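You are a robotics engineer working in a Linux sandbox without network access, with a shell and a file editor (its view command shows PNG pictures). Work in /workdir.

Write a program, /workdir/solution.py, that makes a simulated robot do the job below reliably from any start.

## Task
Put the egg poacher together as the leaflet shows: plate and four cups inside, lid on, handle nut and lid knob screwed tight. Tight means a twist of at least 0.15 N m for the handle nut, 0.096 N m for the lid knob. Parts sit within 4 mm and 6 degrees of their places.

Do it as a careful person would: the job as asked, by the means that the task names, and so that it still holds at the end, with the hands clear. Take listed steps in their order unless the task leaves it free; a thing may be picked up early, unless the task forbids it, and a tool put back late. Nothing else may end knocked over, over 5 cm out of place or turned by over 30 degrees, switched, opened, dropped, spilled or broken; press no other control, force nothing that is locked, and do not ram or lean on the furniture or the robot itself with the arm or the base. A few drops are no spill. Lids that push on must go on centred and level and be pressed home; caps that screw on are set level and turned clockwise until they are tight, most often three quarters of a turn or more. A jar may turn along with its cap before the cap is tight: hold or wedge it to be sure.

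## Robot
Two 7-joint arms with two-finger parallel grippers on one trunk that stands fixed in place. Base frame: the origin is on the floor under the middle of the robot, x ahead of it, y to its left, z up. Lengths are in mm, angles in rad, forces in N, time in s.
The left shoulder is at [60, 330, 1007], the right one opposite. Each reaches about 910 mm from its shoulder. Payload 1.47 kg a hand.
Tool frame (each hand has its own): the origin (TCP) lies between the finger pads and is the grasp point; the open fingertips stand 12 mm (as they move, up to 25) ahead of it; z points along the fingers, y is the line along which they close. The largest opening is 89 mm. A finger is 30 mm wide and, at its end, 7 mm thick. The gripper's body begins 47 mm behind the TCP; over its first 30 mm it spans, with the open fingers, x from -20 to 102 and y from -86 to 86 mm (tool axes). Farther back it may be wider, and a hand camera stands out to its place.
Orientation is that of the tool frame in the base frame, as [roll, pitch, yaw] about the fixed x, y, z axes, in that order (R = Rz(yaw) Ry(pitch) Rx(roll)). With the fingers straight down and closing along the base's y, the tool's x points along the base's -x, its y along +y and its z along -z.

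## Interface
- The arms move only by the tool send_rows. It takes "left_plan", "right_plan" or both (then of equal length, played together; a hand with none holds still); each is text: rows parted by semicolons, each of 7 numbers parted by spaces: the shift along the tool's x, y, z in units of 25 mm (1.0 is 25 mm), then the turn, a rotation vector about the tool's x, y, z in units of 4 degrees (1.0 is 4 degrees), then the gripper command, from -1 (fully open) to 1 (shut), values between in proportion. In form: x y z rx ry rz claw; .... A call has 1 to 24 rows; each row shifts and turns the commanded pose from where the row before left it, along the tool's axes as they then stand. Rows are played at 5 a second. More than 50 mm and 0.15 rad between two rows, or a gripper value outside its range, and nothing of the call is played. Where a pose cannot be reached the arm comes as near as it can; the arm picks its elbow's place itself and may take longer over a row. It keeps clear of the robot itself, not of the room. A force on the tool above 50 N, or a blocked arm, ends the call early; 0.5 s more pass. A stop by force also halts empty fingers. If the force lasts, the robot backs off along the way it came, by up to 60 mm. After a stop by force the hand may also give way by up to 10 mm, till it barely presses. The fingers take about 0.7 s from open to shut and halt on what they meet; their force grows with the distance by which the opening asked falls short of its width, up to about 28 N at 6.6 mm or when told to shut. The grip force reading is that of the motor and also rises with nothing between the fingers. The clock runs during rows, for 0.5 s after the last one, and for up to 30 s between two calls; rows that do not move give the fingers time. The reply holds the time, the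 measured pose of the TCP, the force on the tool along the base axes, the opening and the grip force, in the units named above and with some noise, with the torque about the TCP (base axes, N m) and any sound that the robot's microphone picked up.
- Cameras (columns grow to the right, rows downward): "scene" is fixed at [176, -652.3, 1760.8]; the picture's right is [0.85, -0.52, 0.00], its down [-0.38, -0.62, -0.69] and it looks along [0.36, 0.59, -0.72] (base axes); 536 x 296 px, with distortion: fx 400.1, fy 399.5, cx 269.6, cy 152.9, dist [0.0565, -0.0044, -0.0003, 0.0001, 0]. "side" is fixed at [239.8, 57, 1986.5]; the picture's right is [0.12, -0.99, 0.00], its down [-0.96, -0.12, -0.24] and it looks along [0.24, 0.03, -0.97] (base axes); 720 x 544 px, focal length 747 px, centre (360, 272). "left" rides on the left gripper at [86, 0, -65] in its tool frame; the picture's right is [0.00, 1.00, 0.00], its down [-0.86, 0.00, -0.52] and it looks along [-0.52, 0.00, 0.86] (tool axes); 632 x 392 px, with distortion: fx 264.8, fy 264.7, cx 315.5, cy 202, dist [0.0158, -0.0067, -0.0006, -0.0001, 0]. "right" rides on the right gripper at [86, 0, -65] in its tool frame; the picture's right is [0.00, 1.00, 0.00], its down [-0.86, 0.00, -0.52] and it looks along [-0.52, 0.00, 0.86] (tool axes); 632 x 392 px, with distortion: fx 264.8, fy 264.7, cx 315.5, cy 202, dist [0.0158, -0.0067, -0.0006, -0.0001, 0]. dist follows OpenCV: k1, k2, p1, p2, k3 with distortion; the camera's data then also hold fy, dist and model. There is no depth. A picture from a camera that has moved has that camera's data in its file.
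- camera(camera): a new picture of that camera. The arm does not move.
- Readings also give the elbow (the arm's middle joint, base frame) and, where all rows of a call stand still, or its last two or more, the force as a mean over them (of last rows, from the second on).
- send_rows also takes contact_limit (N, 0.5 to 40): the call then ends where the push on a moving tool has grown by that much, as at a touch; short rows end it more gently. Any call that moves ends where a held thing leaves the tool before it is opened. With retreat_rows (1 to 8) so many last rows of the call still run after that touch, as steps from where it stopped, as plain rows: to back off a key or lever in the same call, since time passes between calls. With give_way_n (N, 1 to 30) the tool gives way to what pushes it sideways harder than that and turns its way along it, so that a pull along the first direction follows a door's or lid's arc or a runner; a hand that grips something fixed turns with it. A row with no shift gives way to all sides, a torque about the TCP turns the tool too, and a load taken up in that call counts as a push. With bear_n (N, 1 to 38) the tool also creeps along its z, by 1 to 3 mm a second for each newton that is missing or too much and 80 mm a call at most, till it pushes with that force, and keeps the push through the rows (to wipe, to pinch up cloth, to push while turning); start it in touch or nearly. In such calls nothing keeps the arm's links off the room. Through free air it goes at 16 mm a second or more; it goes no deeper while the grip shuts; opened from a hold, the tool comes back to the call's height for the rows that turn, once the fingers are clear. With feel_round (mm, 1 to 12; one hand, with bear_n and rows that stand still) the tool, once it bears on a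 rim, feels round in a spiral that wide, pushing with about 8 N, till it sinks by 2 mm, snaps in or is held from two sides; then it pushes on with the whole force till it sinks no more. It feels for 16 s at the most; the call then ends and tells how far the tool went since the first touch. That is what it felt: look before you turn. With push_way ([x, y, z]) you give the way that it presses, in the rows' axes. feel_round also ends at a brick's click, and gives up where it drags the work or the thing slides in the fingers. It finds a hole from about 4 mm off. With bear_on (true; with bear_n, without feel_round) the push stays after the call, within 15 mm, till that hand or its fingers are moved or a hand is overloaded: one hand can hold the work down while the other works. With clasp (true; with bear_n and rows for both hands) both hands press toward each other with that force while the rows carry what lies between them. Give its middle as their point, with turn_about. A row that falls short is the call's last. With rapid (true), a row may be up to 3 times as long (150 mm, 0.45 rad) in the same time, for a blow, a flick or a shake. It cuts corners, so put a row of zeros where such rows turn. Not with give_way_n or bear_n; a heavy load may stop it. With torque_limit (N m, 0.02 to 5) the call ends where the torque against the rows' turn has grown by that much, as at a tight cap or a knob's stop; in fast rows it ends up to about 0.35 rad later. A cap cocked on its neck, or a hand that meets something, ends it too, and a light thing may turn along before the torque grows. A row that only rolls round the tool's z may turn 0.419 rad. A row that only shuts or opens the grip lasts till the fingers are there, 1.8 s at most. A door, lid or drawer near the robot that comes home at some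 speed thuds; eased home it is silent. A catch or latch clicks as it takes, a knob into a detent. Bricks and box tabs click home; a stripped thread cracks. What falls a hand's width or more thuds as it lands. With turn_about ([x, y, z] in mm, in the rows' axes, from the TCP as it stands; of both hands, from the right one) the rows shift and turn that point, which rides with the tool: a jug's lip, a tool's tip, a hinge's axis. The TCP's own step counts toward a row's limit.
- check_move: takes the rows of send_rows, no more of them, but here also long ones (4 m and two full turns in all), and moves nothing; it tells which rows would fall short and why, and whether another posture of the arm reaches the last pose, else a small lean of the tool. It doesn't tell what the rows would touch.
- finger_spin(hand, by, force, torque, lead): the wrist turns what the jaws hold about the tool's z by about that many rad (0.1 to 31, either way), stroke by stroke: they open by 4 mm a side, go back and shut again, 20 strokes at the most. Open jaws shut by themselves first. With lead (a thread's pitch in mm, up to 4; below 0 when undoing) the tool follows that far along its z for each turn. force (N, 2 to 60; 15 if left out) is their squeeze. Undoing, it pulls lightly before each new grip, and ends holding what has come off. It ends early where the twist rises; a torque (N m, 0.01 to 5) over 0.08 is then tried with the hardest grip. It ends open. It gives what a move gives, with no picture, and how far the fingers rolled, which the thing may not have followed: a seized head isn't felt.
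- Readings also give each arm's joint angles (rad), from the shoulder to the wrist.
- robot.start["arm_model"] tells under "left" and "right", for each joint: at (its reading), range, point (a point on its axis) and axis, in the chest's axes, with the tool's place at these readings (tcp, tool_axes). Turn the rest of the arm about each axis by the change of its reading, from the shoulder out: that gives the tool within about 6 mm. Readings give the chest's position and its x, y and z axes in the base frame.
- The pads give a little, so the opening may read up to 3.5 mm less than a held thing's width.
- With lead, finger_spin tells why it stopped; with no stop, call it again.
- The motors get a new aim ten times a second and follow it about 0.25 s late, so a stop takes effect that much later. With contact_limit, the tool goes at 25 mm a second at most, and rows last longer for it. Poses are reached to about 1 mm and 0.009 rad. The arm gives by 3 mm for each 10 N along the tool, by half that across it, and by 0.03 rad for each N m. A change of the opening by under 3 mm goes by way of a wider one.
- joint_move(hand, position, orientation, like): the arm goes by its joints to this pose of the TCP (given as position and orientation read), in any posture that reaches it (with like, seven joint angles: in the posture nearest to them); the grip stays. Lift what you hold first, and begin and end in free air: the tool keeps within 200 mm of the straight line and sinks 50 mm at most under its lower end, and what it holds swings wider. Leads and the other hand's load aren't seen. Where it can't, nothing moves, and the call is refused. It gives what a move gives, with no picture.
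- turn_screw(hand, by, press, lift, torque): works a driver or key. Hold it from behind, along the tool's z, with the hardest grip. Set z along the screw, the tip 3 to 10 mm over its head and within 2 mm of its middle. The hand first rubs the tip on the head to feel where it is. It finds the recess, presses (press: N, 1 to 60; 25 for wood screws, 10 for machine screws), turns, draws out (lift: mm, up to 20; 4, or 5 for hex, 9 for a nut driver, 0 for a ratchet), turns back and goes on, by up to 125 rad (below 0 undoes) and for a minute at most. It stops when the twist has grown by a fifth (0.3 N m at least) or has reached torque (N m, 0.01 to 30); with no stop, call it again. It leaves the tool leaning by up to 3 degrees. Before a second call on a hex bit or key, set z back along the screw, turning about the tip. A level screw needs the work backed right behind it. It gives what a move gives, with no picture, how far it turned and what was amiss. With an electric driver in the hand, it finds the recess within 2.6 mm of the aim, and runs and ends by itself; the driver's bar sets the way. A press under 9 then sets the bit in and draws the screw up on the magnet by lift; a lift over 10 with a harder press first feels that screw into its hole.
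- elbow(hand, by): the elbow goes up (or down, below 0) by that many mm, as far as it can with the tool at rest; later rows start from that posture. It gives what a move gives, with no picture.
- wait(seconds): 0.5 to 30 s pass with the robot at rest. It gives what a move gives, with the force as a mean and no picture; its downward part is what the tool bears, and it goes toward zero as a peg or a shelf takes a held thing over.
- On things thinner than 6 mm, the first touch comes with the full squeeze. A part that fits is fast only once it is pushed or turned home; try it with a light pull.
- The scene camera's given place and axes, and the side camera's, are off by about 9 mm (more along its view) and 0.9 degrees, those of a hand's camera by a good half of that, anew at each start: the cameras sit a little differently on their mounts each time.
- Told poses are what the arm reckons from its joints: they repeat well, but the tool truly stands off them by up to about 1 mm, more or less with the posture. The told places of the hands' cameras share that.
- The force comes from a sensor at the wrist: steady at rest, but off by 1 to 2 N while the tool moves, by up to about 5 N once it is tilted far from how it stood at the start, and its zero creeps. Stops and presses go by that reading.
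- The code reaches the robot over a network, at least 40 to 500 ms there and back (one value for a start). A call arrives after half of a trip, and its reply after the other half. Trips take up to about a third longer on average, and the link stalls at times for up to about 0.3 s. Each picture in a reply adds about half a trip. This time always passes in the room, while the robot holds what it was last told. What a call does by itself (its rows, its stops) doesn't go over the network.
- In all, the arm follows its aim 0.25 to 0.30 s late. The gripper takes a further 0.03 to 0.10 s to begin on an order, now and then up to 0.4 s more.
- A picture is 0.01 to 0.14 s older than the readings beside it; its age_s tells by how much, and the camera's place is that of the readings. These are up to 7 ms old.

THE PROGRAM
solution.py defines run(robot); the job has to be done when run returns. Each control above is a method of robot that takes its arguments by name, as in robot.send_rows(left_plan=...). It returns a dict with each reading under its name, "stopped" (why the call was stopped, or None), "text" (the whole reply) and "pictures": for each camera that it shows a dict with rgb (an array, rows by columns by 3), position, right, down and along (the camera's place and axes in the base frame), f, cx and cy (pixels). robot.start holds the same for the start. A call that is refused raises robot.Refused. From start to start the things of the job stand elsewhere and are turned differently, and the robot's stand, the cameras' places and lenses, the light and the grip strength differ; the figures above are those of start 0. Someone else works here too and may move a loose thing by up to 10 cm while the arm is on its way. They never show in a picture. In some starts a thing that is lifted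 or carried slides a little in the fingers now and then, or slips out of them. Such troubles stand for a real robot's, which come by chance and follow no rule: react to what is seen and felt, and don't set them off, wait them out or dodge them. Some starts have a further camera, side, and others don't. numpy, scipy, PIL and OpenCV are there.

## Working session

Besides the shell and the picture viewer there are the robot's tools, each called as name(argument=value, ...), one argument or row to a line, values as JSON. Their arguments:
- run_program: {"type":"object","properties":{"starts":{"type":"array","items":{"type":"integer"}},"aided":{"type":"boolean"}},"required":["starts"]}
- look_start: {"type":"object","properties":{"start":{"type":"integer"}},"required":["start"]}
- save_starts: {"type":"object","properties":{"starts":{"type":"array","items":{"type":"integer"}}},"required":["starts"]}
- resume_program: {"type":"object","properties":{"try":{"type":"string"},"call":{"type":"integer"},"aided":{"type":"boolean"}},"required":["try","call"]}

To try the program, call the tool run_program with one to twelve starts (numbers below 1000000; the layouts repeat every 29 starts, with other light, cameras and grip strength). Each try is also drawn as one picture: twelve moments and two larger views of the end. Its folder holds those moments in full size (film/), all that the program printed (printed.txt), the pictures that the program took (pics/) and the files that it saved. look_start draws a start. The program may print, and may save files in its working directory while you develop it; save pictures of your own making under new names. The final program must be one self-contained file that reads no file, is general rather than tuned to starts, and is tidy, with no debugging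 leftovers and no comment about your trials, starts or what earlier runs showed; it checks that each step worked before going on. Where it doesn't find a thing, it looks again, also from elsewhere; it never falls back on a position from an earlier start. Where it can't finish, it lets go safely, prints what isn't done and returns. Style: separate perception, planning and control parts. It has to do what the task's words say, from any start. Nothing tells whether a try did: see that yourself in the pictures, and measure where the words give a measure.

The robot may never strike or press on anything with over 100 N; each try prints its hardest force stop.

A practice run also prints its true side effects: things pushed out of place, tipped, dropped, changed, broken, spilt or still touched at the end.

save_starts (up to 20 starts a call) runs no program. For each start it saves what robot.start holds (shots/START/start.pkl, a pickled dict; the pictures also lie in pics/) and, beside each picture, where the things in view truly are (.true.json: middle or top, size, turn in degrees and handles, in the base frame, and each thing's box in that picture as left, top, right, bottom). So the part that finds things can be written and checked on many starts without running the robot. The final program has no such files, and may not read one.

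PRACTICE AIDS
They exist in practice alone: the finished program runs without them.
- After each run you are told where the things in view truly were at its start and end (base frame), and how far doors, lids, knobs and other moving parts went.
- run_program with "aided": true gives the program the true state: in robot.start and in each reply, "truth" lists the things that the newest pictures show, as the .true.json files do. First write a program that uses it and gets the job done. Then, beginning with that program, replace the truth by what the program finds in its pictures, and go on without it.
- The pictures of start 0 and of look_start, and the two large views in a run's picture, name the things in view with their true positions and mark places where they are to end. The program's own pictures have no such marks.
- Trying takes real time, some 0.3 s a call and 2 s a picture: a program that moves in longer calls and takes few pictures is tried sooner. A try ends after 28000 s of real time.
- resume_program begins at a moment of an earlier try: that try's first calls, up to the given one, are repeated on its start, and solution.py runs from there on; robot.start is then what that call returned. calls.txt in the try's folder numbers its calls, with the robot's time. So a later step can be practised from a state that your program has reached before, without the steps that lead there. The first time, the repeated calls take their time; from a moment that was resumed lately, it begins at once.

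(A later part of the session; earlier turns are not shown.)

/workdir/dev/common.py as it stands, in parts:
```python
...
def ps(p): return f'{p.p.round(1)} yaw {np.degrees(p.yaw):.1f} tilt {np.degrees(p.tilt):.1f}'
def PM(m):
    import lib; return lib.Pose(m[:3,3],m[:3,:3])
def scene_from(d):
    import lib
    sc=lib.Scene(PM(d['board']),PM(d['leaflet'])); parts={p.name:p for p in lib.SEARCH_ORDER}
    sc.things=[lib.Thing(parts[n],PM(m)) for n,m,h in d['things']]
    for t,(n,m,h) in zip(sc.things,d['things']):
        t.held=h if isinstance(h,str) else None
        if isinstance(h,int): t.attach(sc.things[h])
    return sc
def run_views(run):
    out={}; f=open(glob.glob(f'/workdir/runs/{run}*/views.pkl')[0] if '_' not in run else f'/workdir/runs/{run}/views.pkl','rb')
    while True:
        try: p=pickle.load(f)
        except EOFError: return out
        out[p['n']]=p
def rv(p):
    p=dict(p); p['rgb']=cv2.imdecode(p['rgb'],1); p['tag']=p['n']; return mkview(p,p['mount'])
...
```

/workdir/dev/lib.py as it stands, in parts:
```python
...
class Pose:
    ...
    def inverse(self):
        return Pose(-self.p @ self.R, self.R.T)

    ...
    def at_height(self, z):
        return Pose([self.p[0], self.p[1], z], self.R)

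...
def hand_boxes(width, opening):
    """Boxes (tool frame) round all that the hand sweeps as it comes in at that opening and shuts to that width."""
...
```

run_program(
  starts=[200,207,212,217,219,233,234,236,245,250,252,258],
  aided=true,
)

```text
start 200: the program ran to its end; ended at 1687 s after 813 calls; force stops 0; side effects: none; picture: runs/029_start200/film.png
truly, at the start (base frame, mm): pan handle middle [486.0, -315.0, 760.0], turned -179.0 degrees; cup plate middle [590.0, 48.0, 761.0], turned -90.0 degrees; egg cup middle [461.0, -227.0, 763.0], turned -17.0 degrees; egg cup middle [830.0, -452.0, 763.0], turned -121.0 degrees; egg cup middle [651.0, -343.0, 773.0], turned -17.0 degrees; egg cup middle [466.0, -439.0, 763.0], turned -111.0 degrees; poacher lid middle [699.0, 202.0, 776.0], turned -90.0 degrees; handle nut middle [742.0, -472.0, 757.0], turned -129.0 degrees; lid knob middle [591.0, 318.0, 756.0], turned -32.0 degrees
truly, at the end (base frame, mm): pan handle middle [642.0, -350.0, 820.0], turned -91.0 degrees; cup plate middle [646.0, -145.0, 811.0], turned -91.0 degrees; egg cup middle [680.0, -179.0, 800.0], turned -136.0 degrees; egg cup middle [612.0, -110.0, 800.0], turned 45.0 degrees; egg cup middle [611.0, -178.0, 800.0], turned 135.0 degrees; egg cup middle [681.0, -110.0, 800.0], turned -46.0 degrees; poacher lid middle [647.0, -145.0, 844.0], turned 164.0 degrees; handle nut middle [643.0, -273.0, 835.0], turned -140.0 degrees; lid knob middle [647.0, -145.0, 873.0], turned -97.0 degrees
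Trying again: the handle slipped out of the fingers.
Trying again: the handle nut slipped out of the fingers.
Trying again: the cup slipped out of the fingers.
Trying again: the cup slipped out of the fingers.
Trying again: the lid slipped out of the fingers.
Trying again: the lid knob slipped out of the fingers.

start 207: the program ran to its end; ended at 1470 s after 729 calls; force stops 0; side effects: none; picture: runs/029_start207/film.png
truly, at the start (base frame, mm): pan handle middle [460.0, -271.0, 762.0], turned -12.0 degrees; cup plate middle [405.0, 215.0, 758.0], turned 91.0 degrees; egg cup middle [402.0, -95.0, 763.0], turned -74.0 degrees; egg cup middle [664.0, -322.0, 773.0], turned 171.0 degrees; egg cup middle [651.0, -233.0, 773.0], turned -123.0 degrees; egg cup middle [627.0, -421.0, 763.0], turned -57.0 degrees; poacher lid middle [642.0, 396.0, 776.0], turned -100.0 degrees; handle nut middle [436.0, -200.0, 750.0], turned 178.0 degrees; lid knob middle [473.0, 385.0, 765.0], turned -109.0 degrees; poacher pan middle [595.0, -21.0, 796.0], turned -90.0 degrees; blue prep board middle [595.0, 30.0, 751.0], turned -90.0 degrees
truly, at the end (base frame, mm): pan handle middle [596.0, -200.0, 820.0], turned -90.0 degrees; cup plate middle [594.0, 4.0, 811.0], turned 90.0 degrees; egg cup middle [628.0, 40.0, 800.0], turned -44.0 degrees; egg cup middle [560.0, -30.0, 800.0], turned 135.0 degrees; egg cup middle [560.0, 40.0, 800.0], turned 45.0 degrees; egg cup middle [629.0, -29.0, 800.0], turned -134.0 degrees; poacher lid middle [596.0, 5.0, 844.0], turned -178.0 degrees; handle nut middle [595.0, -123.0, 835.0], turned 49.0 degrees; lid knob middle [596.0, 5.0, 873.0], turned -171.0 degrees; poacher pan middle [595.0, -21.0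, 796.0], turned -90.0 degrees; blue prep board middle [595.0, 30.0, 751.0], turned -90.0 degrees
Trying again: the handle slipped out of the fingers.
Trying again: the handle nut slipped out of the fingers.
Trying again: the plate slipped out of the fingers.
Trying again: the lid slipped out of the fingers.
Trying again: the lid slipped out of the fingers.

start 212: the program ran to its end; ended at 1774 s after 806 calls; force stops 0; side effects: none; picture: runs/029_start212/film.png
truly, at the start (base frame, mm): pan handle middle [647.0, -262.0, 762.0], turned -4.0 degrees; cup plate middle [540.0, 248.0, 761.0], turned -90.0 degrees; egg cup middle [724.0, -149.0, 773.0], turned -45.0 degrees; egg cup middle [423.0, -85.0, 763.0], turned -107.0 degrees; egg cup middle [531.0, -189.0, 773.0], turned 126.0 degrees; egg cup middle [650.0, -364.0, 763.0], turned 43.0 degrees; poacher lid middle [649.0, 402.0, 776.0], turned -90.0 degrees; handle nut middle [463.0, -248.0, 757.0], turned -140.0 degrees; lid knob middle [463.0, 445.0, 765.0], turned -13.0 degrees; poacher pan middle [595.0, 29.0, 796.0], turned -90.0 degrees; blue prep board middle [595.0, 80.0, 751.0], turned -90.0 degrees
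truly, at the end (base frame, mm): pan handle middle [593.0, -150.0, 820.0], turned -91.0 degrees; cup plate middle [594.0, 56.0, 811.0], turned -91.0 degrees; egg cup middle [561.0, 91.0, 800.0], turned 45.0 degrees; egg cup middle [629.0, 21.0, 800.0], turned -135.0 degrees; egg cup middle [559.0, 22.0, 800.0], turned 134.0 degrees; egg cup middle [694.0, -146.0, 773.0], turned 56.0 degrees; poacher lid middle [649.0, 402.0, 776.0], turned -90.0 degrees; handle nut middle [593.0, -73.0, 835.0], turned -140.0 degrees; lid knob middle [463.0, 445.0, 765.0], turned -13.0 degrees; poacher pan middle [594.0, 29.0, 796.0], turned -90.0 degrees; blue prep board middle [595.0, 80.0, 751.0], turned -90.0 degrees
Trying again: the handle slipped out of the fingers.
Trying again: the handle nut slipped out of the fingers.
Trying again: the plate slipped out of the fingers.
Trying again: the cup slipped out of the fingers.
Trying again: the cup slipped out of the fingers.
Trying again: the fingers did not close on the cup.
Trying again: the fingers did not close on the cup.
Trying again: the fingers did not close on the cup.
Trying again: the fingers did not close on the cup.
Trying again: the fingers did not close on the cup.
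Trying again: the fingers did not close on the cup.
Not fitted: cup, lid, lid knob; the cup slipped out of the fingers.

start 217: the program ran to its end; ended at 2288 s after 1037 calls; force stops 0; side effects: none; picture: runs/029_start217/film.png
truly, at the start (base frame, mm): pan handle middle [536.0, -256.0, 760.0], turned -154.0 degrees; cup plate middle [640.0, 248.0, 761.0], turned -90.0 degrees; egg cup middle [764.0, -151.0, 773.0], turned -9.0 degrees; egg cup middle [867.0, -255.0, 767.0], turned 56.0 degrees; egg cup middle [673.0, -185.0, 773.0], turned 159.0 degrees; egg cup middle [721.0, -361.0, 763.0], turned -4.0 degrees; poacher lid middle [587.0, 516.0, 772.0], turned -91.0 degrees; handle nut middle [552.0, -97.0, 757.0], turned 41.0 degrees; lid knob middle [507.0, 370.0, 755.0], turned 165.0 degrees
truly, at the end (base frame, mm): pan handle middle [644.0, -139.0, 820.0], turned -90.0 degrees; cup plate middle [642.0, 66.0, 811.0], turned 1.0 degrees; egg cup middle [608.0, 32.0, 800.0], turned 136.0 degrees; egg cup middle [676.0, 102.0, 800.0], turned -45.0 degrees; egg cup middle [678.0, 32.0, 800.0], turned -135.0 degrees; egg cup middle [607.0, 99.0, 800.0], turned 46.0 degrees; poacher lid middle [644.0, 66.0, 844.0], turned -143.0 degrees; handle nut middle [643.0, -62.0, 835.0], turned 83.0 degrees; lid knob middle [644.0, 66.0, 873.0], turned 115.0 degrees
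Trying again: the handle nut slipped out of the fingers.
Trying again: the handle nut slipped out of the fingers.
Trying again: the plate slipped out of the fingers.
Trying again: the cup slipped out of the fingers.
Trying again: the cup slipped out of the fingers.

start 219: the program ran to its end; ended at 1854 s after 824 calls; force stops 0; side effects: none; picture: runs/029_start219/film.png
truly, at the start (base frame, mm): pan handle middle [403.0, -315.0, 757.0], turned -24.0 degrees; cup plate middle [402.0, 101.0, 758.0], turned -2.0 degrees; egg cup middle [597.0, -296.0, 773.0], turned -20.0 degrees; egg cup middle [728.0, -410.0, 773.0], turned 99.0 degrees; egg cup middle [403.0, -146.0, 763.0], turned 67.0 degrees; egg cup middle [622.0, -519.0, 763.0], turned -14.0 degrees; poacher lid middle [643.0, 303.0, 776.0], turned 11.0 degrees; handle nut middle [687.0, -340.0, 757.0], turned 159.0 degrees; lid knob middle [628.0, 58.0, 765.0], turned 156.0 degrees; poacher pan middle [595.0, -121.0, 796.0], turned -90.0 degrees; blue prep board middle [595.0, -70.0, 751.0], turned -90.0 degrees
truly, at the end (base frame, mm): pan handle middle [592.0, -301.0, 820.0], turned -91.0 degrees; cup plate middle [593.0, -95.0, 811.0], turned -1.0 degrees; egg cup middle [628.0, -130.0, 800.0], turned -137.0 degrees; egg cup middle [560.0, -59.0, 800.0], turned 43.0 degrees; egg cup middle [558.0, -128.0, 800.0], turned 134.0 degrees; egg cup middle [629.0, -60.0, 800.0], turned -48.0 degrees; poacher lid middle [595.0, -95.0, 844.0], turned -14.0 degrees; handle nut middle [592.0, -223.0, 835.0], turned 142.0 degrees; lid knob middle [595.0, -95.0, 873.0], turned 125.0 degrees; poacher pan middle [593.0, -122.0, 796.0], turned -91.0 degrees; blue prep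 board middle [595.0, -70.0, 751.0], turned -90.0 degrees
Trying again: the handle nut slipped out of the fingers.
Trying again: the plate is not where it was.
Trying again: the plate slipped out of the fingers.
Trying again: the cup slipped out of the fingers.
Trying again: the cup slipped out of the fingers.
Trying again: the lid knob slipped out of the fingers.

start 233: the program ran to its end; ended at 2634 s after 1140 calls; force stops 0; side effects: none; picture: runs/029_start233/film.png
truly, at the start (base frame, mm): pan handle middle [475.0, -189.0, 752.0], turned 132.0 degrees; cup plate middle [640.0, 298.0, 761.0], turned -90.0 degrees; egg cup middle [803.0, -70.0, 773.0], turned -70.0 degrees; egg cup middle [829.0, -161.0, 773.0], turned 31.0 degrees; egg cup middle [706.0, -117.0, 773.0], turned 83.0 degrees; egg cup middle [720.0, -197.0, 773.0], turned -8.0 degrees; poacher lid middle [749.0, 452.0, 776.0], turned -90.0 degrees; handle nut middle [500.0, 96.0, 747.0], turned 77.0 degrees; lid knob middle [613.0, 507.0, 765.0], turned -151.0 degrees
truly, at the end (base frame, mm): pan handle middle [672.0, -102.0, 820.0], turned -91.0 degrees; cup plate middle [674.0, 103.0, 811.0], turned 0.0 degrees; egg cup middle [639.0, 69.0, 800.0], turned 135.0 degrees; egg cup middle [708.0, 69.0, 800.0], turned -135.0 degrees; egg cup middle [708.0, 138.0, 800.0], turned -44.0 degrees; egg cup middle [639.0, 139.0, 800.0], turned 44.0 degrees; poacher lid middle [675.0, 104.0, 844.0], turned -145.0 degrees; handle nut middle [672.0, -24.0, 835.0], turned 62.0 degrees; lid knob middle [675.0, 104.0, 873.0], turned 35.0 degrees; poacher pan middle [673.0, 77.0, 796.0], turned -91.0 degrees
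Trying again: the cup slipped out of the fingers.
Trying again: the handle slipped out of the fingers.
Trying again: the handle nut slipped out of the fingers.
Trying again: the plate slipped out of the fingers.
Trying again: the cup slipped out of the fingers.
Trying again: the cup slipped out of the fingers.
Trying again: the lid knob slipped out of the fingers.

start 234: the program ran to its end; ended at 1839 s after 954 calls; force stops 0; side effects: none; picture: runs/029_start234/film.png
truly, at the start (base frame, mm): pan handle middle [500.0, -208.0, 770.0], turned -90.0 degrees; cup plate middle [540.0, 248.0, 761.0], turned -90.0 degrees; egg cup middle [613.0, -302.0, 773.0], turned -21.0 degrees; egg cup middle [734.0, -215.0, 773.0], turned 62.0 degrees; egg cup middle [422.0, -203.0, 763.0], turned -81.0 degrees; egg cup middle [410.0, -50.0, 765.0], turned 120.0 degrees; poacher lid middle [646.0, 467.0, 776.0], turned 8.0 degrees; handle nut middle [425.0, -122.0, 750.0], turned 66.0 degrees; lid knob middle [418.0, 480.0, 755.0], turned -53.0 degrees; poacher pan middle [595.0, 29.0, 796.0], turned -90.0 degrees; blue prep board middle [595.0, 80.0, 751.0], turned -90.0 degrees
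truly, at the end (base frame, mm): pan handle middle [652.0, -149.0, 820.0], turned -91.0 degrees; cup plate middle [654.0, 57.0, 811.0], turned -90.0 degrees; egg cup middle [689.0, 91.0, 800.0], turned -46.0 degrees; egg cup middle [619.0, 23.0, 800.0], turned 135.0 degrees; egg cup middle [689.0, 22.0, 800.0], turned -136.0 degrees; egg cup middle [620.0, 91.0, 800.0], turned 44.0 degrees; poacher lid middle [654.0, 56.0, 844.0], turned -70.0 degrees; handle nut middle [652.0, -71.0, 835.0], turned 33.0 degrees; lid knob middle [654.0, 56.0, 873.0], turned -152.0 degrees; blue prep board middle [595.0, 80.0, 751.0], turned -90.0 degrees; poacher pan middle [653.0, 30.0, 796.0], turned -90.0 degrees
Trying again: the handle slipped out of the fingers.
Trying again: the handle nut slipped out of the fingers.
Trying again: the fingers did not close on the handle nut.
Trying again: the cup slipped out of the fingers.
Trying again: the cup slipped out of the fingers.
Trying again: the lid slipped out of the fingers.
Trying again: the lid knob is not where it was.

start 236: the program ran to its end; ended at 1530 s after 640 calls; force stops 0; side effects: none; picture: runs/029_start236/film.png
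truly, at the start (base frame, mm): pan handle middle [460.0, -271.0, 762.0], turned -12.0 degrees; cup plate middle [405.0, 215.0, 758.0], turned 91.0 degrees; egg cup middle [402.0, -95.0, 763.0], turned -74.0 degrees; egg cup middle [664.0, -322.0, 773.0], turned 171.0 degrees; egg cup middle [651.0, -233.0, 773.0], turned -123.0 degrees; egg cup middle [627.0, -421.0, 763.0], turned -57.0 degrees; poacher lid middle [642.0, 396.0, 776.0], turned -100.0 degrees; handle nut middle [436.0, -200.0, 750.0], turned 178.0 degrees; lid knob middle [473.0, 385.0, 765.0], turned -109.0 degrees; poacher pan middle [595.0, -21.0, 796.0], turned -90.0 degrees; blue prep board middle [595.0, 30.0, 751.0], turned -90.0 degrees
truly, at the end (base frame, mm): pan handle middle [593.0, -200.0, 820.0], turned -91.0 degrees; cup plate middle [595.0, 4.0, 811.0], turned 90.0 degrees; egg cup middle [630.0, -30.0, 800.0], turned -134.0 degrees; egg cup middle [561.0, -30.0, 800.0], turned 137.0 degrees; egg cup middle [629.0, 40.0, 800.0], turned -43.0 degrees; egg cup middle [560.0, 39.0, 800.0], turned 45.0 degrees; poacher lid middle [596.0, 5.0, 844.0], turned -164.0 degrees; handle nut middle [593.0, -123.0, 835.0], turned 62.0 degrees; lid knob middle [596.0, 5.0, 873.0], turned -173.0 degrees; poacher pan middle [594.0, -21.0, 796.0], turned -90.0 degrees; blue prep board middle [595.0, 30.0, 751.0], turned -90.0 degrees
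Trying again: the handle nut slipped out of the fingers.
Trying again: the cup slipped out of the fingers.
Trying again: the cup slipped out of the fingers.

start 245: the program ran to its end; ended at 1649 s after 861 calls; force stops 0; side effects: none; picture: runs/029_start245/film.png
truly, at the start (base frame, mm): pan handle middle [500.0, -297.0, 751.0], turned 94.0 degrees; cup plate middle [640.0, 198.0, 761.0], turned -90.0 degrees; egg cup middle [657.0, -354.0, 773.0], turned 97.0 degrees; egg cup middle [902.0, -256.0, 763.0], turned -153.0 degrees; egg cup middle [705.0, -240.0, 773.0], turned -80.0 degrees; egg cup middle [769.0, -409.0, 768.0], turned 2.0 degrees; poacher lid middle [727.0, 406.0, 776.0], turned -1.0 degrees; handle nut middle [519.0, -41.0, 747.0], turned 155.0 degrees; lid knob middle [559.0, 438.0, 765.0], turned -4.0 degrees; poacher pan middle [695.0, -21.0, 796.0], turned -90.0 degrees; blue prep board middle [695.0, 30.0, 751.0], turned -90.0 degrees
truly, at the end (base frame, mm): pan handle middle [654.0, -207.0, 820.0], turned -90.0 degrees; cup plate middle [653.0, -2.0, 811.0], turned -92.0 degrees; egg cup middle [618.0, -36.0, 800.0], turned 132.0 degrees; egg cup middle [687.0, -37.0, 800.0], turned -136.0 degrees; egg cup middle [557.0, -534.0, 754.0], turned 7.0 degrees; egg cup middle [792.0, -274.0, 775.0], turned -90.0 degrees; poacher lid middle [727.0, 406.0, 776.0], turned -1.0 degrees; handle nut middle [654.0, -130.0, 835.0], turned 125.0 degrees; lid knob middle [559.0, 438.0, 765.0], turned -4.0 degrees; poacher pan middle [654.0, -28.0, 796.0], turned -90.0 degrees; blue prep board middle [695.0, 30.0, 751.0], turned -90.0 degrees
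Trying again: the cup slipped out of the fingers.
Trying again: the handle slipped out of the fingers.
Trying again: the handle would not go in.
Trying again: the handle is not where it was.
Trying again: the plate slipped out of the fingers.
Trying again: the hand met something on its way to the cup.
Trying again: the hand met something on its way to the cup.
Trying again: the hand met something on its way to the cup.
Trying again: the cup slipped out of the fingers.
Trying again: the cup slipped out of the fingers.
Trying again: the cup slipped out of the fingers.
Trying again: the fingers did not close on the cup.
Trying again: the fingers did not close on the cup.
Not fitted: cup, cup, lid, lid knob; the fingers did not close on the cup.

start 250: the program ran to its end; ended at 1655 s after 785 calls; force stops 0; side effects: none; picture: runs/029_start250/film.png
truly, at the start (base frame, mm): pan handle middle [516.0, -344.0, 751.0], turned 85.0 degrees; cup plate middle [640.0, 198.0, 761.0], turned -90.0 degrees; egg cup middle [715.0, -240.0, 773.0], turned -87.0 degrees; egg cup middle [703.0, -420.0, 763.0], turned -69.0 degrees; egg cup middle [497.0, -62.0, 763.0], turned -137.0 degrees; egg cup middle [895.0, -281.0, 763.0], turned -35.0 degrees; poacher lid middle [749.0, 352.0, 776.0], turned -90.0 degrees; handle nut middle [554.0, -205.0, 757.0], turned -62.0 degrees; lid knob middle [577.0, 525.0, 755.0], turned 16.0 degrees; poacher pan middle [695.0, -21.0, 796.0], turned -90.0 degrees; blue prep board middle [695.0, 30.0, 751.0], turned -90.0 degrees
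truly, at the end (base frame, mm): pan handle middle [653.0, -190.0, 820.0], turned -90.0 degrees; cup plate middle [654.0, 16.0, 811.0], turned -93.0 degrees; egg cup middle [687.0, -21.0, 800.0], turned -139.0 degrees; egg cup middle [618.0, -16.0, 800.0], turned 132.0 degrees; egg cup middle [691.0, 49.0, 800.0], turned -48.0 degrees; egg cup middle [622.0, 53.0, 800.0], turned 43.0 degrees; poacher lid middle [655.0, 15.0, 844.0], turned -133.0 degrees; handle nut middle [653.0, -113.0, 835.0], turned -89.0 degrees; lid knob middle [655.0, 15.0, 873.0], turned 23.0 degrees; poacher pan middle [654.0, -11.0, 796.0], turned -90.0 degrees; blue prep board middle [695.0, 30.0, 751.0], turned -90.0 degrees
Trying again: the plate slipped out of the fingers.
Trying again: the cup slipped out of the fingers.
Trying again: the lid knob slipped out of the fingers.

start 252: the program ran to its end; ended at 2115 s after 949 calls; force stops 0; side effects: none; picture: runs/029_start252/film.png
truly, at the start (base frame, mm): pan handle middle [597.0, -322.0, 762.0], turned -119.0 degrees; cup plate middle [456.0, 206.0, 758.0], turned 175.0 degrees; egg cup middle [816.0, -234.0, 763.0], turned -144.0 degrees; egg cup middle [758.0, -366.0, 773.0], turned -80.0 degrees; egg cup middle [457.0, -1.0, 765.0], turned 97.0 degrees; egg cup middle [460.0, -87.0, 763.0], turned 124.0 degrees; poacher lid middle [699.0, 352.0, 776.0], turned -90.0 degrees; handle nut middle [779.0, -158.0, 757.0], turned -60.0 degrees; lid knob middle [502.0, 359.0, 765.0], turned 167.0 degrees; poacher pan middle [645.0, -21.0, 796.0], turned -90.0 degrees; blue prep board middle [645.0, 30.0, 751.0], turned -90.0 degrees
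truly, at the end (base frame, mm): pan handle middle [642.0, -199.0, 820.0], turned -91.0 degrees; cup plate middle [646.0, 7.0, 811.0], turned 180.0 degrees; egg cup middle [681.0, -27.0, 800.0], turned -136.0 degrees; egg cup middle [611.0, 41.0, 800.0], turned 46.0 degrees; egg cup middle [680.0, 42.0, 800.0], turned -46.0 degrees; egg cup middle [612.0, -28.0, 800.0], turned 134.0 degrees; poacher lid middle [646.0, 6.0, 844.0], turned 172.0 degrees; handle nut middle [644.0, -121.0, 835.0], turned 65.0 degrees; lid knob middle [646.0, 6.0, 873.0], turned 111.0 degrees; poacher pan middle [644.0, -20.0, 796.0], turned -90.0 degrees; blue prep board middle [645.0, 30.0, 751.0], turned -90.0 degrees
Trying again: the handle slipped out of the fingers.
Trying again: the handle nut slipped out of the fingers.
Trying again: the plate slipped out of the fingers.
Trying again: the cup slipped out of the fingers.
Trying again: the cup slipped out of the fingers.
Trying again: the cup slipped out of the fingers.
Trying again: the lid slipped out of the fingers.

start 258: the program ran to its end; ended at 2804 s after 1224 calls; force stops 0; side effects: none; picture: runs/029_start258/film.png
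truly, at the start (base frame, mm): pan handle middle [486.0, -315.0, 760.0], turned -179.0 degrees; cup plate middle [590.0, 48.0, 761.0], turned -90.0 degrees; egg cup middle [461.0, -227.0, 763.0], turned -17.0 degrees; egg cup middle [830.0, -452.0, 763.0], turned -121.0 degrees; egg cup middle [651.0, -343.0, 773.0], turned -17.0 degrees; egg cup middle [466.0, -439.0, 763.0], turned -112.0 degrees; poacher lid middle [699.0, 202.0, 776.0], turned -90.0 degrees; handle nut middle [742.0, -472.0, 757.0], turned -129.0 degrees; lid knob middle [591.0, 318.0, 756.0], turned -32.0 degrees; poacher pan middle [645.0, -171.0, 796.0], turned -90.0 degrees; blue prep board middle [645.0, -120.0, 751.0], turned -90.0 degrees
truly, at the end (base frame, mm): pan handle middle [633.0, -369.0, 820.0], turned -94.0 degrees; cup plate middle [646.0, -165.0, 811.0], turned -94.0 degrees; egg cup middle [614.0, -128.0, 800.0], turned 42.0 degrees; egg cup middle [678.0, -201.0, 800.0], turned -139.0 degrees; egg cup middle [608.0, -196.0, 800.0], turned 131.0 degrees; egg cup middle [683.0, -132.0, 800.0], turned -49.0 degrees; poacher lid middle [647.0, -164.0, 844.0], turned -162.0 degrees; handle nut middle [638.0, -292.0, 835.0], turned -65.0 degrees; lid knob middle [647.0, -164.0, 873.0], turned 155.0 degrees; poacher pan middle [644.0, -191.0, 796.0], turned -94.0 degrees; blue prep board middle [645.0, -120.0, 751.0], turned -90.0 degrees
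Trying again: the cup slipped out of the fingers.
Trying again: the handle slipped out of the fingers.
Trying again: the handle would not go in.
Trying again: the handle nut slipped out of the fingers.
Trying again: the plate slipped out of the fingers.
Trying again: the cup slipped out of the fingers.
Trying again: the cup slipped out of the fingers.
Trying again: the cup would not go in.
Trying again: the lid slipped out of the fingers.
```

```bash
cd /workdir/runs; grep "grasp cup\|TROUBLE\|touch\|DROP\|NEIGH\|_make\|refind cup\|left the" 029_start212/log.txt | tail -36 | cut -c1-175
```

```text
 436/100 grasp cup <right c0.3 gap20 w57.6 g[-1.1  1.1 44.4] lean5 tw-44 -> [380.  -20.  739.5] y-120 t0.0>
 452/102    . send_rows {'contact_limit': 3} row 15 (right hand): touch   p [381.8 -19.9 784.7] F [-0.6, -0.8, 0.4] Tz -0.03 op 58.5
 463/105   = refind cup fit [379.1 -19.5 739.7] y-119 t0.0 s0.52 n736 ch[0.1 0.2 0. ][-0.   0.   0.9] c0.76 | err [ 0.   0.5 -0.3] y151 t0  
 472/108 grasp cup <right c0.2 gap20 w57.6 g[-0.  -0.4 44.5] lean0 tw9 -> [559.2  21.4 777.3] y-136 t0.5>
 493/111    . send_rows {'contact_limit': 3} row 24 (right hand): touch   p [559.5  21.8 825.2] F [-1.0, -1.0, 0.9] Tz -0.03 op 56.1
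 514/117   = refind cup None  30s
 523/120   = refind cup None  62s
 560/131   = refind cup fit [ 738.7 -132.8  770. ] y105 t93.1 s0.49 n673 ch[-0. -0. -0.][-0.4 -0.   0. ] c0.89 | err [ 0.1  0.2 -0.3] y-82 t93  35s
 560/131  grasp cup <right c1.3 gap20 w39 g[-12.2  12.7  -3.2] lean50 tw53 -> [422.5 -10.3 845. ] y145 t50.3>
 569/133   TROUBLE the fingers did not close on the cup
 579/136   = refind cup fit [ 738.5 -132.5  770.1] y105 t93.2 s0.47 n670 ch[-0.1 -0.1  0.1][-0.3  0.2  0. ] c0.89 | err [-0.1  0.5 -0.2] y-82 t93  10s
 579/136  grasp cup <right c1.3 gap20 w39 g[-12.2  12.7  -3.2] lean54 tw43 -> [472.2 -10.  905. ] y152 t53.8>
 589/138   TROUBLE the fingers did not close on the cup
 599/141   = refind cup fit [ 738.7 -132.8  770.1] y105 t93.7 s0.49 n663 ch[-0.1 -0.1  0.1][-0.3  0.2  0. ] c0.89 | err [ 0.1  0.2 -0.5] y-83 t93  9s
 599/141  grasp cup <right c1.3 gap20 w39 g[-12.2  12.7  -3.2] lean50 tw53 -> [422.6 -10.2 845. ] y145 t50.3>
 608/143   TROUBLE the fingers did not close on the cup
 618/146   = refind cup fit [ 739.1 -132.1  770.2] y106 t94.5 s0.47 n669 ch[-0.1 -0.1  0.2][-0.1  0.3  0.1] c0.89 | err [ 0.4 -0.  -0.6] y-83 t94  9s
 618/146  grasp cup <right c1.3 gap20 w39 g[-12.2  12.7  -3.2] lean86 tw8 -> [460.  -10.  961.2] y144 t85.7>
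 629/148   TROUBLE the fingers did not close on the cup
 639/151   = refind cup fit [ 739.  -131.9  770.5] y107 t94.3 s0.47 n673 ch[-0.1 -0.1  0.1][0.5 0.4 0.2] c0.89 | err [ 0.3  0.4 -0.3] y-83 t94  9s
 639/151  grasp cup <right c1.2 gap20 w39 g[-12.2  12.7  -3.2] lean50 tw53 -> [422.7 -10.2 845.6] y145 t50.3>
 651/153   TROUBLE the fingers did not close on the cup
 661/156   = refind cup fit [ 738.9 -131.4  770.2] y106 t93.9 s0.47 n670 ch[-0.1 -0.1  0.1][-0.4  0.2  0.2] c0.89 | err [ 0.2  0.7 -0.4] y-82 t94  8s
 661/156  grasp cup <right c1.3 gap20 w39 g[-12.2  12.7  -3.2] lean50 tw53 -> [422.7 -10.2 845.6] y145 t50.3>
 670/158   TROUBLE the fingers did not close on the cup
 680/161   = refind cup fit [ 738.9 -131.1  770. ] y105 t93.2 s0.49 n668 ch[-0.1 -0.1  0.1][0.1 0.2 0. ] c0.89 | err [ 0.3 -0.1 -0.4] y-82 t93  8s
 680/161  grasp cup <right c1.3 gap20 w39 g[-12.2  12.7  -3.2] lean54 tw38 -> [412.1 -10.  849.5] y152 t53.8>
 697/164  grasp cup <left c1.3 gap16 w57.6 g[-0.4  0.  44.5] lean54 tw-84 -> [412.1 -10.  849.5] y152 t53.8>
 712/166    . send_rows {'contact_limit': 3} row 15 (left hand): touch   p [378.1  20.1 784. ] F [-0.1, -0.6, 0.7] Tz 0.01 op 58.8
 723/169   = refind cup fit [380.2  18.2 740.2] y-179 t0.0 s0.52 n729 ch[ 0.1 -0.1  0.2][0. 0. 1.] c0.59 | err [ 2.1 -0.8  0.2] y91 t0  
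 732/172 grasp cup <left c0.3 gap20 w57.6 g[-1.5 -0.4 44.4] lean5 tw-20 -> [561.7  90.4 776.8] y134 t0.5>
 750/175    . send_rows {'contact_limit': 3} row 23 (left hand): touch   p [562.4  90.  826.6] F [0.1, -0.3, 0.9] Tz 0.01 op 56.1
 772/181   = refind cup fit [ 649.7 -363.8  739.8] y134 t0.0 s0.53 n720 ch[ 0.  -0.1  0.1][0.  0.  0.3] c0.91 | err [-0.4  0.2 -0.2] y43 t0  
 782/184 grasp cup <right c2.1 gap20 w57.6 g[-1.5  0.4 44.4] lean5 tw8 -> [629.4  90.1 776.5] y44 t0.5>
 796/186  DROP cup 10 22 [ 641.2 -169.1  855.8] y95 t1.6
 799/186  TROUBLE the cup slipped out of the fingers
```

```bash
cd /workdir/runs; awk '/step cup/{f=1} f' 029_start245/log.txt | grep "grasp cup\|TROUBLE\|touch\|DROP\|NEIGH\|_make\|refind cup\|left the"  | cut -c1-175 | head -50; grep -h NEIGH 029_start*/log.txt | cut -c1-150
```

```text
 527/106   = refind cup fit [ 657.5 -354.2  749.8] y-172 t0.0 s0.57 n725 ch[0.  0.  0.1][ 0.  -0.   1.6] c0.88 | err [ 0.5 -0.2 -0.2] y97 t0  8s
 527/106 grasp cup <right c0.8 gap12 w57.6 g[-0.  -0.4 44.5] lean0 tw16 -> [617.4 -39.1 776.9] y-136 t0.1>
 533/108    . send_rows {'contact_limit': 4} row 7 (right hand): touch   p [ 657.5 -355.1  797.5] F [-0.2, -0.9, 2.9] Tz 0.01 op 69.5
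 534/108  TROUBLE the hand met something on its way to the cup
 544/111   = refind cup fit [ 657.5 -354.2  749.5] y-173 t0.0 s0.59 n726 ch[0.1 0.  0. ][0.  0.  0.6] c0.85 | err [ 0.5 -0.2 -0.5] y97 t0  8s
 554/114 grasp cup <right c0.8 gap12 w57.6 g[-0.  -0.4 44.5] lean0 tw16 -> [617.4 -38.9 776.9] y-137 t0.1>
 560/116    . send_rows {'contact_limit': 4} row 7 (right hand): touch   p [ 656.9 -355.4  797.2] F [-0.2, -0.5, 2.8] Tz 0.0 op 69.5
 561/116  TROUBLE the hand met something on its way to the cup
 571/119   = refind cup fit [ 657.6 -354.4  750. ] y-173 t0.0 s0.59 n725 ch[0.1 0.  0.1][0.  0.  0.6] c0.88 | err [ 0.5 -0.4 -0. ] y97 t0  8s
 581/122 grasp cup <right c0.8 gap12 w57.6 g[-0.  -0.4 44.5] lean0 tw16 -> [617.6 -38.8 777. ] y-137 t0.1>
 587/124    . send_rows {'contact_limit': 4} row 8 (right hand): touch   p [ 660.4 -354.4  797.9] F [-0.2, -0.5, 3.2] Tz 0.01 op 69.5
 588/124  TROUBLE the hand met something on its way to the cup
 598/127   = refind cup fit [ 657.4 -354.2  749.8] y-172 t0.0 s0.60 n720 ch[0.1 0.  0.1][0.  0.  1.1] c0.88 | err [ 0.4 -0.2 -0.2] y97 t0  7s
 608/130 grasp cup <right c0.8 gap12 w57.6 g[-0.  -0.4 44.5] lean0 tw16 -> [617.8 -38.8 776.9] y-137 t0.1>
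 622/132  DROP cup 13 17 [617.4 -39.6 856.6] y-137 t0.1
 625/132  TROUBLE the cup slipped out of the fingers
 635/135   = refind cup fit [617.9 -35.  776.9] y-133 t0.1 s0.55 n678 ch[ 0.2  0.2 -0.1][ 0.2 -0.1 -1.9] c0.79 | err [-0.1 -1.1 -0.1] y136 t0  6s
 635/135 grasp cup <right c7.2 gap6 w17 g[15.  -0.4 64.1] lean0 tw1 -> [ 480.  -100.   739.4] y-150 t0.0>
 647/137    . send_rows {'contact_limit': 3} row 15 (right hand): touch   p [ 468.2 -106.3  804.5] F [-0.3, 0.1, 0.2] Tz 0.01 op 17.9
 658/140   = refind cup fit [481.5 -99.5 739.7] y-149 t0.0 s0.54 n733 ch[0.1 0.1 0.1][-0.   0.   1.1] c0.89 | err [ 0.4 -0.5 -0.3] y120 t0  6s
 667/143 grasp cup <right c0.2 gap20 w57.6 g[-0.  -0.4 44.5] lean0 tw16 -> [617.8 -36.  777. ] y-137 t0.1>
 680/146    . send_rows {'contact_limit': 3} row 24 (right hand): touch   p [617.6 -34.9 825.3] F [0.3, 0.6, 0.9] Tz -0.01 op 56.2
 700/152   = refind cup fit [ 902.5 -255.9  740.2] y-64 t0.0 s0.55 n714 ch[-0.2  0.1  0.2][-0.  -0.   2.4] c0.87 | err [0.6 0.1 0.2] y-153 t0  6s
 700/152 grasp cup <right c4.7 gap20 w57.6 g[ -3.3 -10.7  40.4] lean40 tw47 -> [ 480.  -100.   739.4] y0 t0.0>
 713/154    . send_rows {'contact_limit': 3} row 15 (right hand): touch   p [ 476.5 -112.4  779.7] F [-0.3, 0.5, 1.6] Tz -0.05 op 57.4
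 724/157   = refind cup fit [ 479.1 -101.9  740. ] y0 t0.0 s0.57 n713 ch[-0.1  0.   0.1][ 0.  -0.   0.2] c0.83 | err [ 0.1 -0.9 -0. ] y-90 t0  
 724/157 grasp cup <right c0.3 gap20 w57.6 g[ 0.   0.4 44.5] lean0 tw-71 -> [687.3 -37.8 776.9] y-46 t0.1>
 734/159  DROP cup 13 14 [686.9 -37.  812.8] y-46 t0.5
 737/159  TROUBLE the cup slipped out of the fingers
 747/162   = refind cup fit [687.4 -37.3 777.1] y-46 t0.6 s0.56 n696 ch[-0.2 -0.  -0.2][-0.1 -0.   0.4] c0.79 | err [ 0.1 -0.4  0.1] y-136 t0  
 765/168   = refind cup fit [ 768.5 -402.9  745.7] y90 t19.3 s0.57 n727 ch[ 0.6  0.4 -0.4][ 1.2 -1.5 -0.2] c0.87 | err [-0.4 -0.4  0.4] y1 t19  9s
 765/168 grasp cup <right c3.0 gap20 w57.6 g[-4.6 -1.6 45.6] lean10 tw-64 -> [619.8  33.5 776.7] y134 t0.1>
 780/170  DROP cup 7 22 [ 727.6 -307.7  861.4] y101 t15.9
 783/170  TROUBLE the cup slipped out of the fingers
 793/173   = refind cup fit [ 770.3 -277.2  767.2] y-36 t68.6 s0.49 n609 ch[-0.1 -0.  -0. ][ 0.1  0.3 -0.1] c0.86 | err [0.6 0.5 0.6] y-89 t69  13s
 802/176   = refind cup fit [ 770.5 -277.9  766.8] y-33 t68.9 s0.54 n683 ch[-0. -0. -0.][0.8 0.1 0.5] c0.86 | err [ 0.8 -0.2  0. ] y-89 t69  7s
 802/176  grasp cup <right c1.7 gap20 w39 g[-18.8  -4.6   0. ] lean45 tw52 -> [422.1  -9.  833.1] y65 t45.2>
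 812/178   TROUBLE the fingers did not close on the cup
 822/181   = refind cup fit [ 770.6 -277.8  766.5] y-33 t68.8 s0.52 n680 ch[-0. -0. -0.][-0.   0.1  0.1] c0.80 | err [ 0.9 -0.5 -0.2] y-90 t69  6s
 822/181  grasp cup <right c1.7 gap20 w39 g[-18.8  -4.6   0. ] lean45 tw52 -> [422.4  -9.  832.9] y65 t45.2>
 832/183   TROUBLE the fingers did not close on the cup
 842/186   = refind cup fit [ 770.8 -277.5  766.7] y-33 t68.8 s0.53 n681 ch[-0. -0. -0.][-0.1  0.   0.1] c0.81 | err [ 0.1 -1.1 -0. ] y-89 t69  
 842/186  grasp cup <right c1.7 gap20 w39 g[-18.8  -4.6   0. ] lean50 tw43 -> [470.6  -8.8 887.1] y94 t50.0>
 852/188   TROUBLE the fingers did not close on the cup
 284/ 65    NEIGHBOUR cup [ 2.4 -0.3 -0. ] [ 442.4 -100.3  739.6] y149 t0.0 | err [ 1.4  0.7 -0.4] y59 t0
 166/ 41    NEIGHBOUR plate [-0.7  1.6  0.3] [403.1 216.7 746. ] y-89 t4.5 | err [-2.8  1.6 -0.8] y91 t5
 166/ 41    NEIGHBOUR cup [-1.9 -0.1 -0. ] [400.5 -94.3 739.5] y16 t0.0 | err [-1.5  0.7 -0.5] y-74 t0
 194/ 46    NEIGHBOUR cup [ 2.5 -0.3  0.2] [403.  -94.6 739.7] y17 t0.1 | err [ 1.   0.4 -0.3] y-74 t0
 205/ 49    NEIGHBOUR cup [-2.7  1.4 -0.1] [400.3 -93.2 739.6] y16 t0.2 | err [-1.7  1.7 -0.4] y-74 t0
 264/ 61    NEIGHBOUR cup [ 2.8 -0.4  0. ] [425.3 -85.5 739.3] y-17 t0.1 | err [ 2.4 -0.5 -0.7] y-107 t0
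 302/ 76    NEIGHBOUR plate [-0.6  1.6  0.1] [642.2 249.8 749.2] y0 t0.2 | err [ 2.2  1.8 -0.5] y-90 t0
 325/ 77    NEIGHBOUR lid knob [ 1.6 -1.1  0.1] [628.4  57.  749.9] y1 t0.0 | err [ 0.4 -1.  -0.2] y156 t0
 157/ 40    NEIGHBOUR cup [1.6 0.4 0.4] [803.3 -69.7 749.9] y20 t0.0 | err [ 0.3  0.4 -0.1] y-70 t0
 157/ 40    NEIGHBOUR cup [ 1.6 -0.5  0.3] [ 829.4 -161.2  749.8] y123 t0.1 | err [ 0.3 -0.1 -0.2] y31 t0
 228/ 53    NEIGHBOUR cup [ 1.8  1.  -0. ] [481.8 -19.  739.3] y62 t0.1 | err [ 0.8  1.  -0.7] y-28 t0
 256/ 58    NEIGHBOUR cup [-1.7 -0.  -0.2] [801.6 -69.7 749.8] y20 t0.0 | err [-1.4  0.3 -0.2] y-70 t0
 256/ 58    NEIGHBOUR cup [-1.9  0.9 -0. ] [ 827.5 -160.3  749.8] y122 t0.0 | err [-1.5  0.7 -0.2] y31 t0
 265/ 61    NEIGHBOUR cup [-1.9 -0.9  0.2] [479.8 -20.  739.5] y59 t0.0 | err [-1.1  0.1 -0.5] y-28 t0
 343/ 78    NEIGHBOUR cup [1.6 0.9 0. ] [481.5 -19.1 739.5] y62 t0.1 | err [ 0.5  0.9 -0.5] y-28 t0
 533/115    NEIGHBOUR cup [ 1.9  1.1 -0.1] [803.4 -68.6 749.7] y20 t0.1 | err [ 0.5  1.4 -0.3] y-70 t0
 377/ 87    NEIGHBOUR cup [ 0.9  0.2 -0. ] [432.5 -48.4 757. ] y-99 t68.7 | err [1.1 0.3 0.3] y120 t69
 126/ 33    NEIGHBOUR cup [-0.5 -1.7  0.2] [402.3 -96.6 740.5] y16 t0.1 | err [ 0.3 -1.5  0.5] y-74 t0
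 137/ 36    NEIGHBOUR cup [ 0.4  2.3 -0.1] [402.7 -94.3 740.4] y17 t0.2 | err [0.7 0.7 0.4] y-74 t0
 164/ 41    NEIGHBOUR cup [-1.1 -1.7  0.1] [401.7 -96.  740.5] y16 t0.2 | err [-0.4 -1.   0.5] y-74 t0
 168/ 43    NEIGHBOUR plate [1.2 0.6 0.3] [640.9 200.4 749.5] y-0 t0.3 | err [ 1.   2.4 -0.2] y-90 t0
 168/ 43    NEIGHBOUR handle nut [ 0.   2.3 -0. ] [519.2 -39.  739.1] y0 t0.0 | err [ 0.2  2.  -0.5] y155 t0
 224/ 51    NEIGHBOUR cup [-2.1 -1.5 -0. ] [496.6 -63.6 740.4] y-48 t0.0 | err [-0.3 -1.6  0.4] y-137 t0
 227/ 54    NEIGHBOUR cup [ 1.1 -1.   0.1] [462.1 -87.7 740.6] y-147 t0.1 | err [ 2.1 -0.8  0.6] y124 t0
 352/ 78    NEIGHBOUR cup [-2.7  0.  -0.1] [459.4 -87.7 740.5] y-145 t0.1 | err [-0.6 -0.8  0.5] y124 t0
 490/109    NEIGHBOUR cup [ 1.9 -0.  -0.2] [461.3 -87.7 740.4] y-146 t0.0 | err [ 1.3 -0.8  0.4] y124 t0
 519/114    NEIGHBOUR cup [-2.2 -0.1  0.1] [459.1 -87.9 740.5] y-146 t0.0 | err [-1.  -0.9  0.5] y124 t0
 628/140    NEIGHBOUR cup [ 0.1 -2.1  0.1] [ 759.8 -368.2  750.8] y14 t0.1 | err [ 1.9 -2.3  0.8] y-80 t0
  46/ 16    NEIGHBOUR handle [-0.4 -0.3  0.9] [ 561.9 -313.6  767.9] y180 t24.5 | err [-1.1  1.7 -1.2] y-179 t23
 403/ 81    NEIGHBOUR cup [-1.7 -1.5  0.1] [334.4  27.2 740. ] y22 t0.0 | err [-0.6 -0.8 -0. ] y-70 t0
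```

```bash
cd /workdir/dev; cat > v.py <<'E'
from common import *
from lib import *
V=run_views('029_start245'); sc=scene_from(V[108]['state']); T=PM(V[108]['tool']); print(ps(T))
for t in sc.things: print(t.part.name,ps(t.pose))
goal=T.at_height(797.5)
for t in sc.things:
    L=goal.inverse()@t.points; m=(abs(L[:,0])<40)&(abs(L[:,1])<90)&(L[:,2]<25)
    if m.any(): print(t.part.name,L[m].min(0),L[m].max(0))
print(hand_boxes(57.6,69.6).reshape(-1,6))
cv2.imwrite('/tmp/m.png',np.hstack([rv(V[n]).raw[...,::-1] for n in (107,108)]))
E
./py v.py
```

```text
[ 656.8 -353.9  805.1] yaw 7.4 tilt 179.9
pan [653.2  -5.3 750.1] yaw -91.4 tilt 0.2
plate [652.8  -5.3 800. ] yaw -91.4 tilt 0.1
lid [726.6 408.5 749.5] yaw -1.0 tilt 0.0
cup [ 657.2 -354.6  749.8] yaw -172.8 tilt 0.0
cup [ 556.3 -527.9  775.5] yaw 24.6 tilt 161.4
cup [ 903.9 -255.1  739.4] yaw 113.8 tilt 0.0
cup [ 769.1 -401.5  745.2] yaw 92.2 tilt 19.6
handle [ 650.  -133.4  821.4] yaw -91.4 tilt 7.6
lid knob [558.5 441.  749.3] yaw 0.3 tilt 0.0
handle nut [ 649.2 -132.9  827.6] yaw -1.5 tilt 1.6
cup [-29.2  -28.76   1.71] [29.73 30.2  23.08]
handle [-14.1  -89.82 -17.79] [ 13.01 -53.37   8.84]
[[ -15.     28.8   -50.     15.     41.8    21.46]
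 [ -17.     28.8   -50.     17.     50.8    13.46]
 [ -15.    -41.8   -50.     15.    -28.8    21.46]
 [ -17.    -50.8   -50.     17.    -28.8    13.46]
 [ -17.    -62.8   -80.     17.     62.8   -21.54]
 [ -10.    -76.8   -90.     10.     76.8   -32.54]
 [ -10.    -79.06 -100.     10.     79.06  -39.54]
 [ -26.    -53.   -150.     36.     53.    -46.  ]
 [ -59.    -20.   -120.      0.     20.    -77.  ]
 [  36.    -15.   -125.    110.     15.    -62.  ]
 [ -42.    -52.   -280.     42.     52.   -100.  ]]
```

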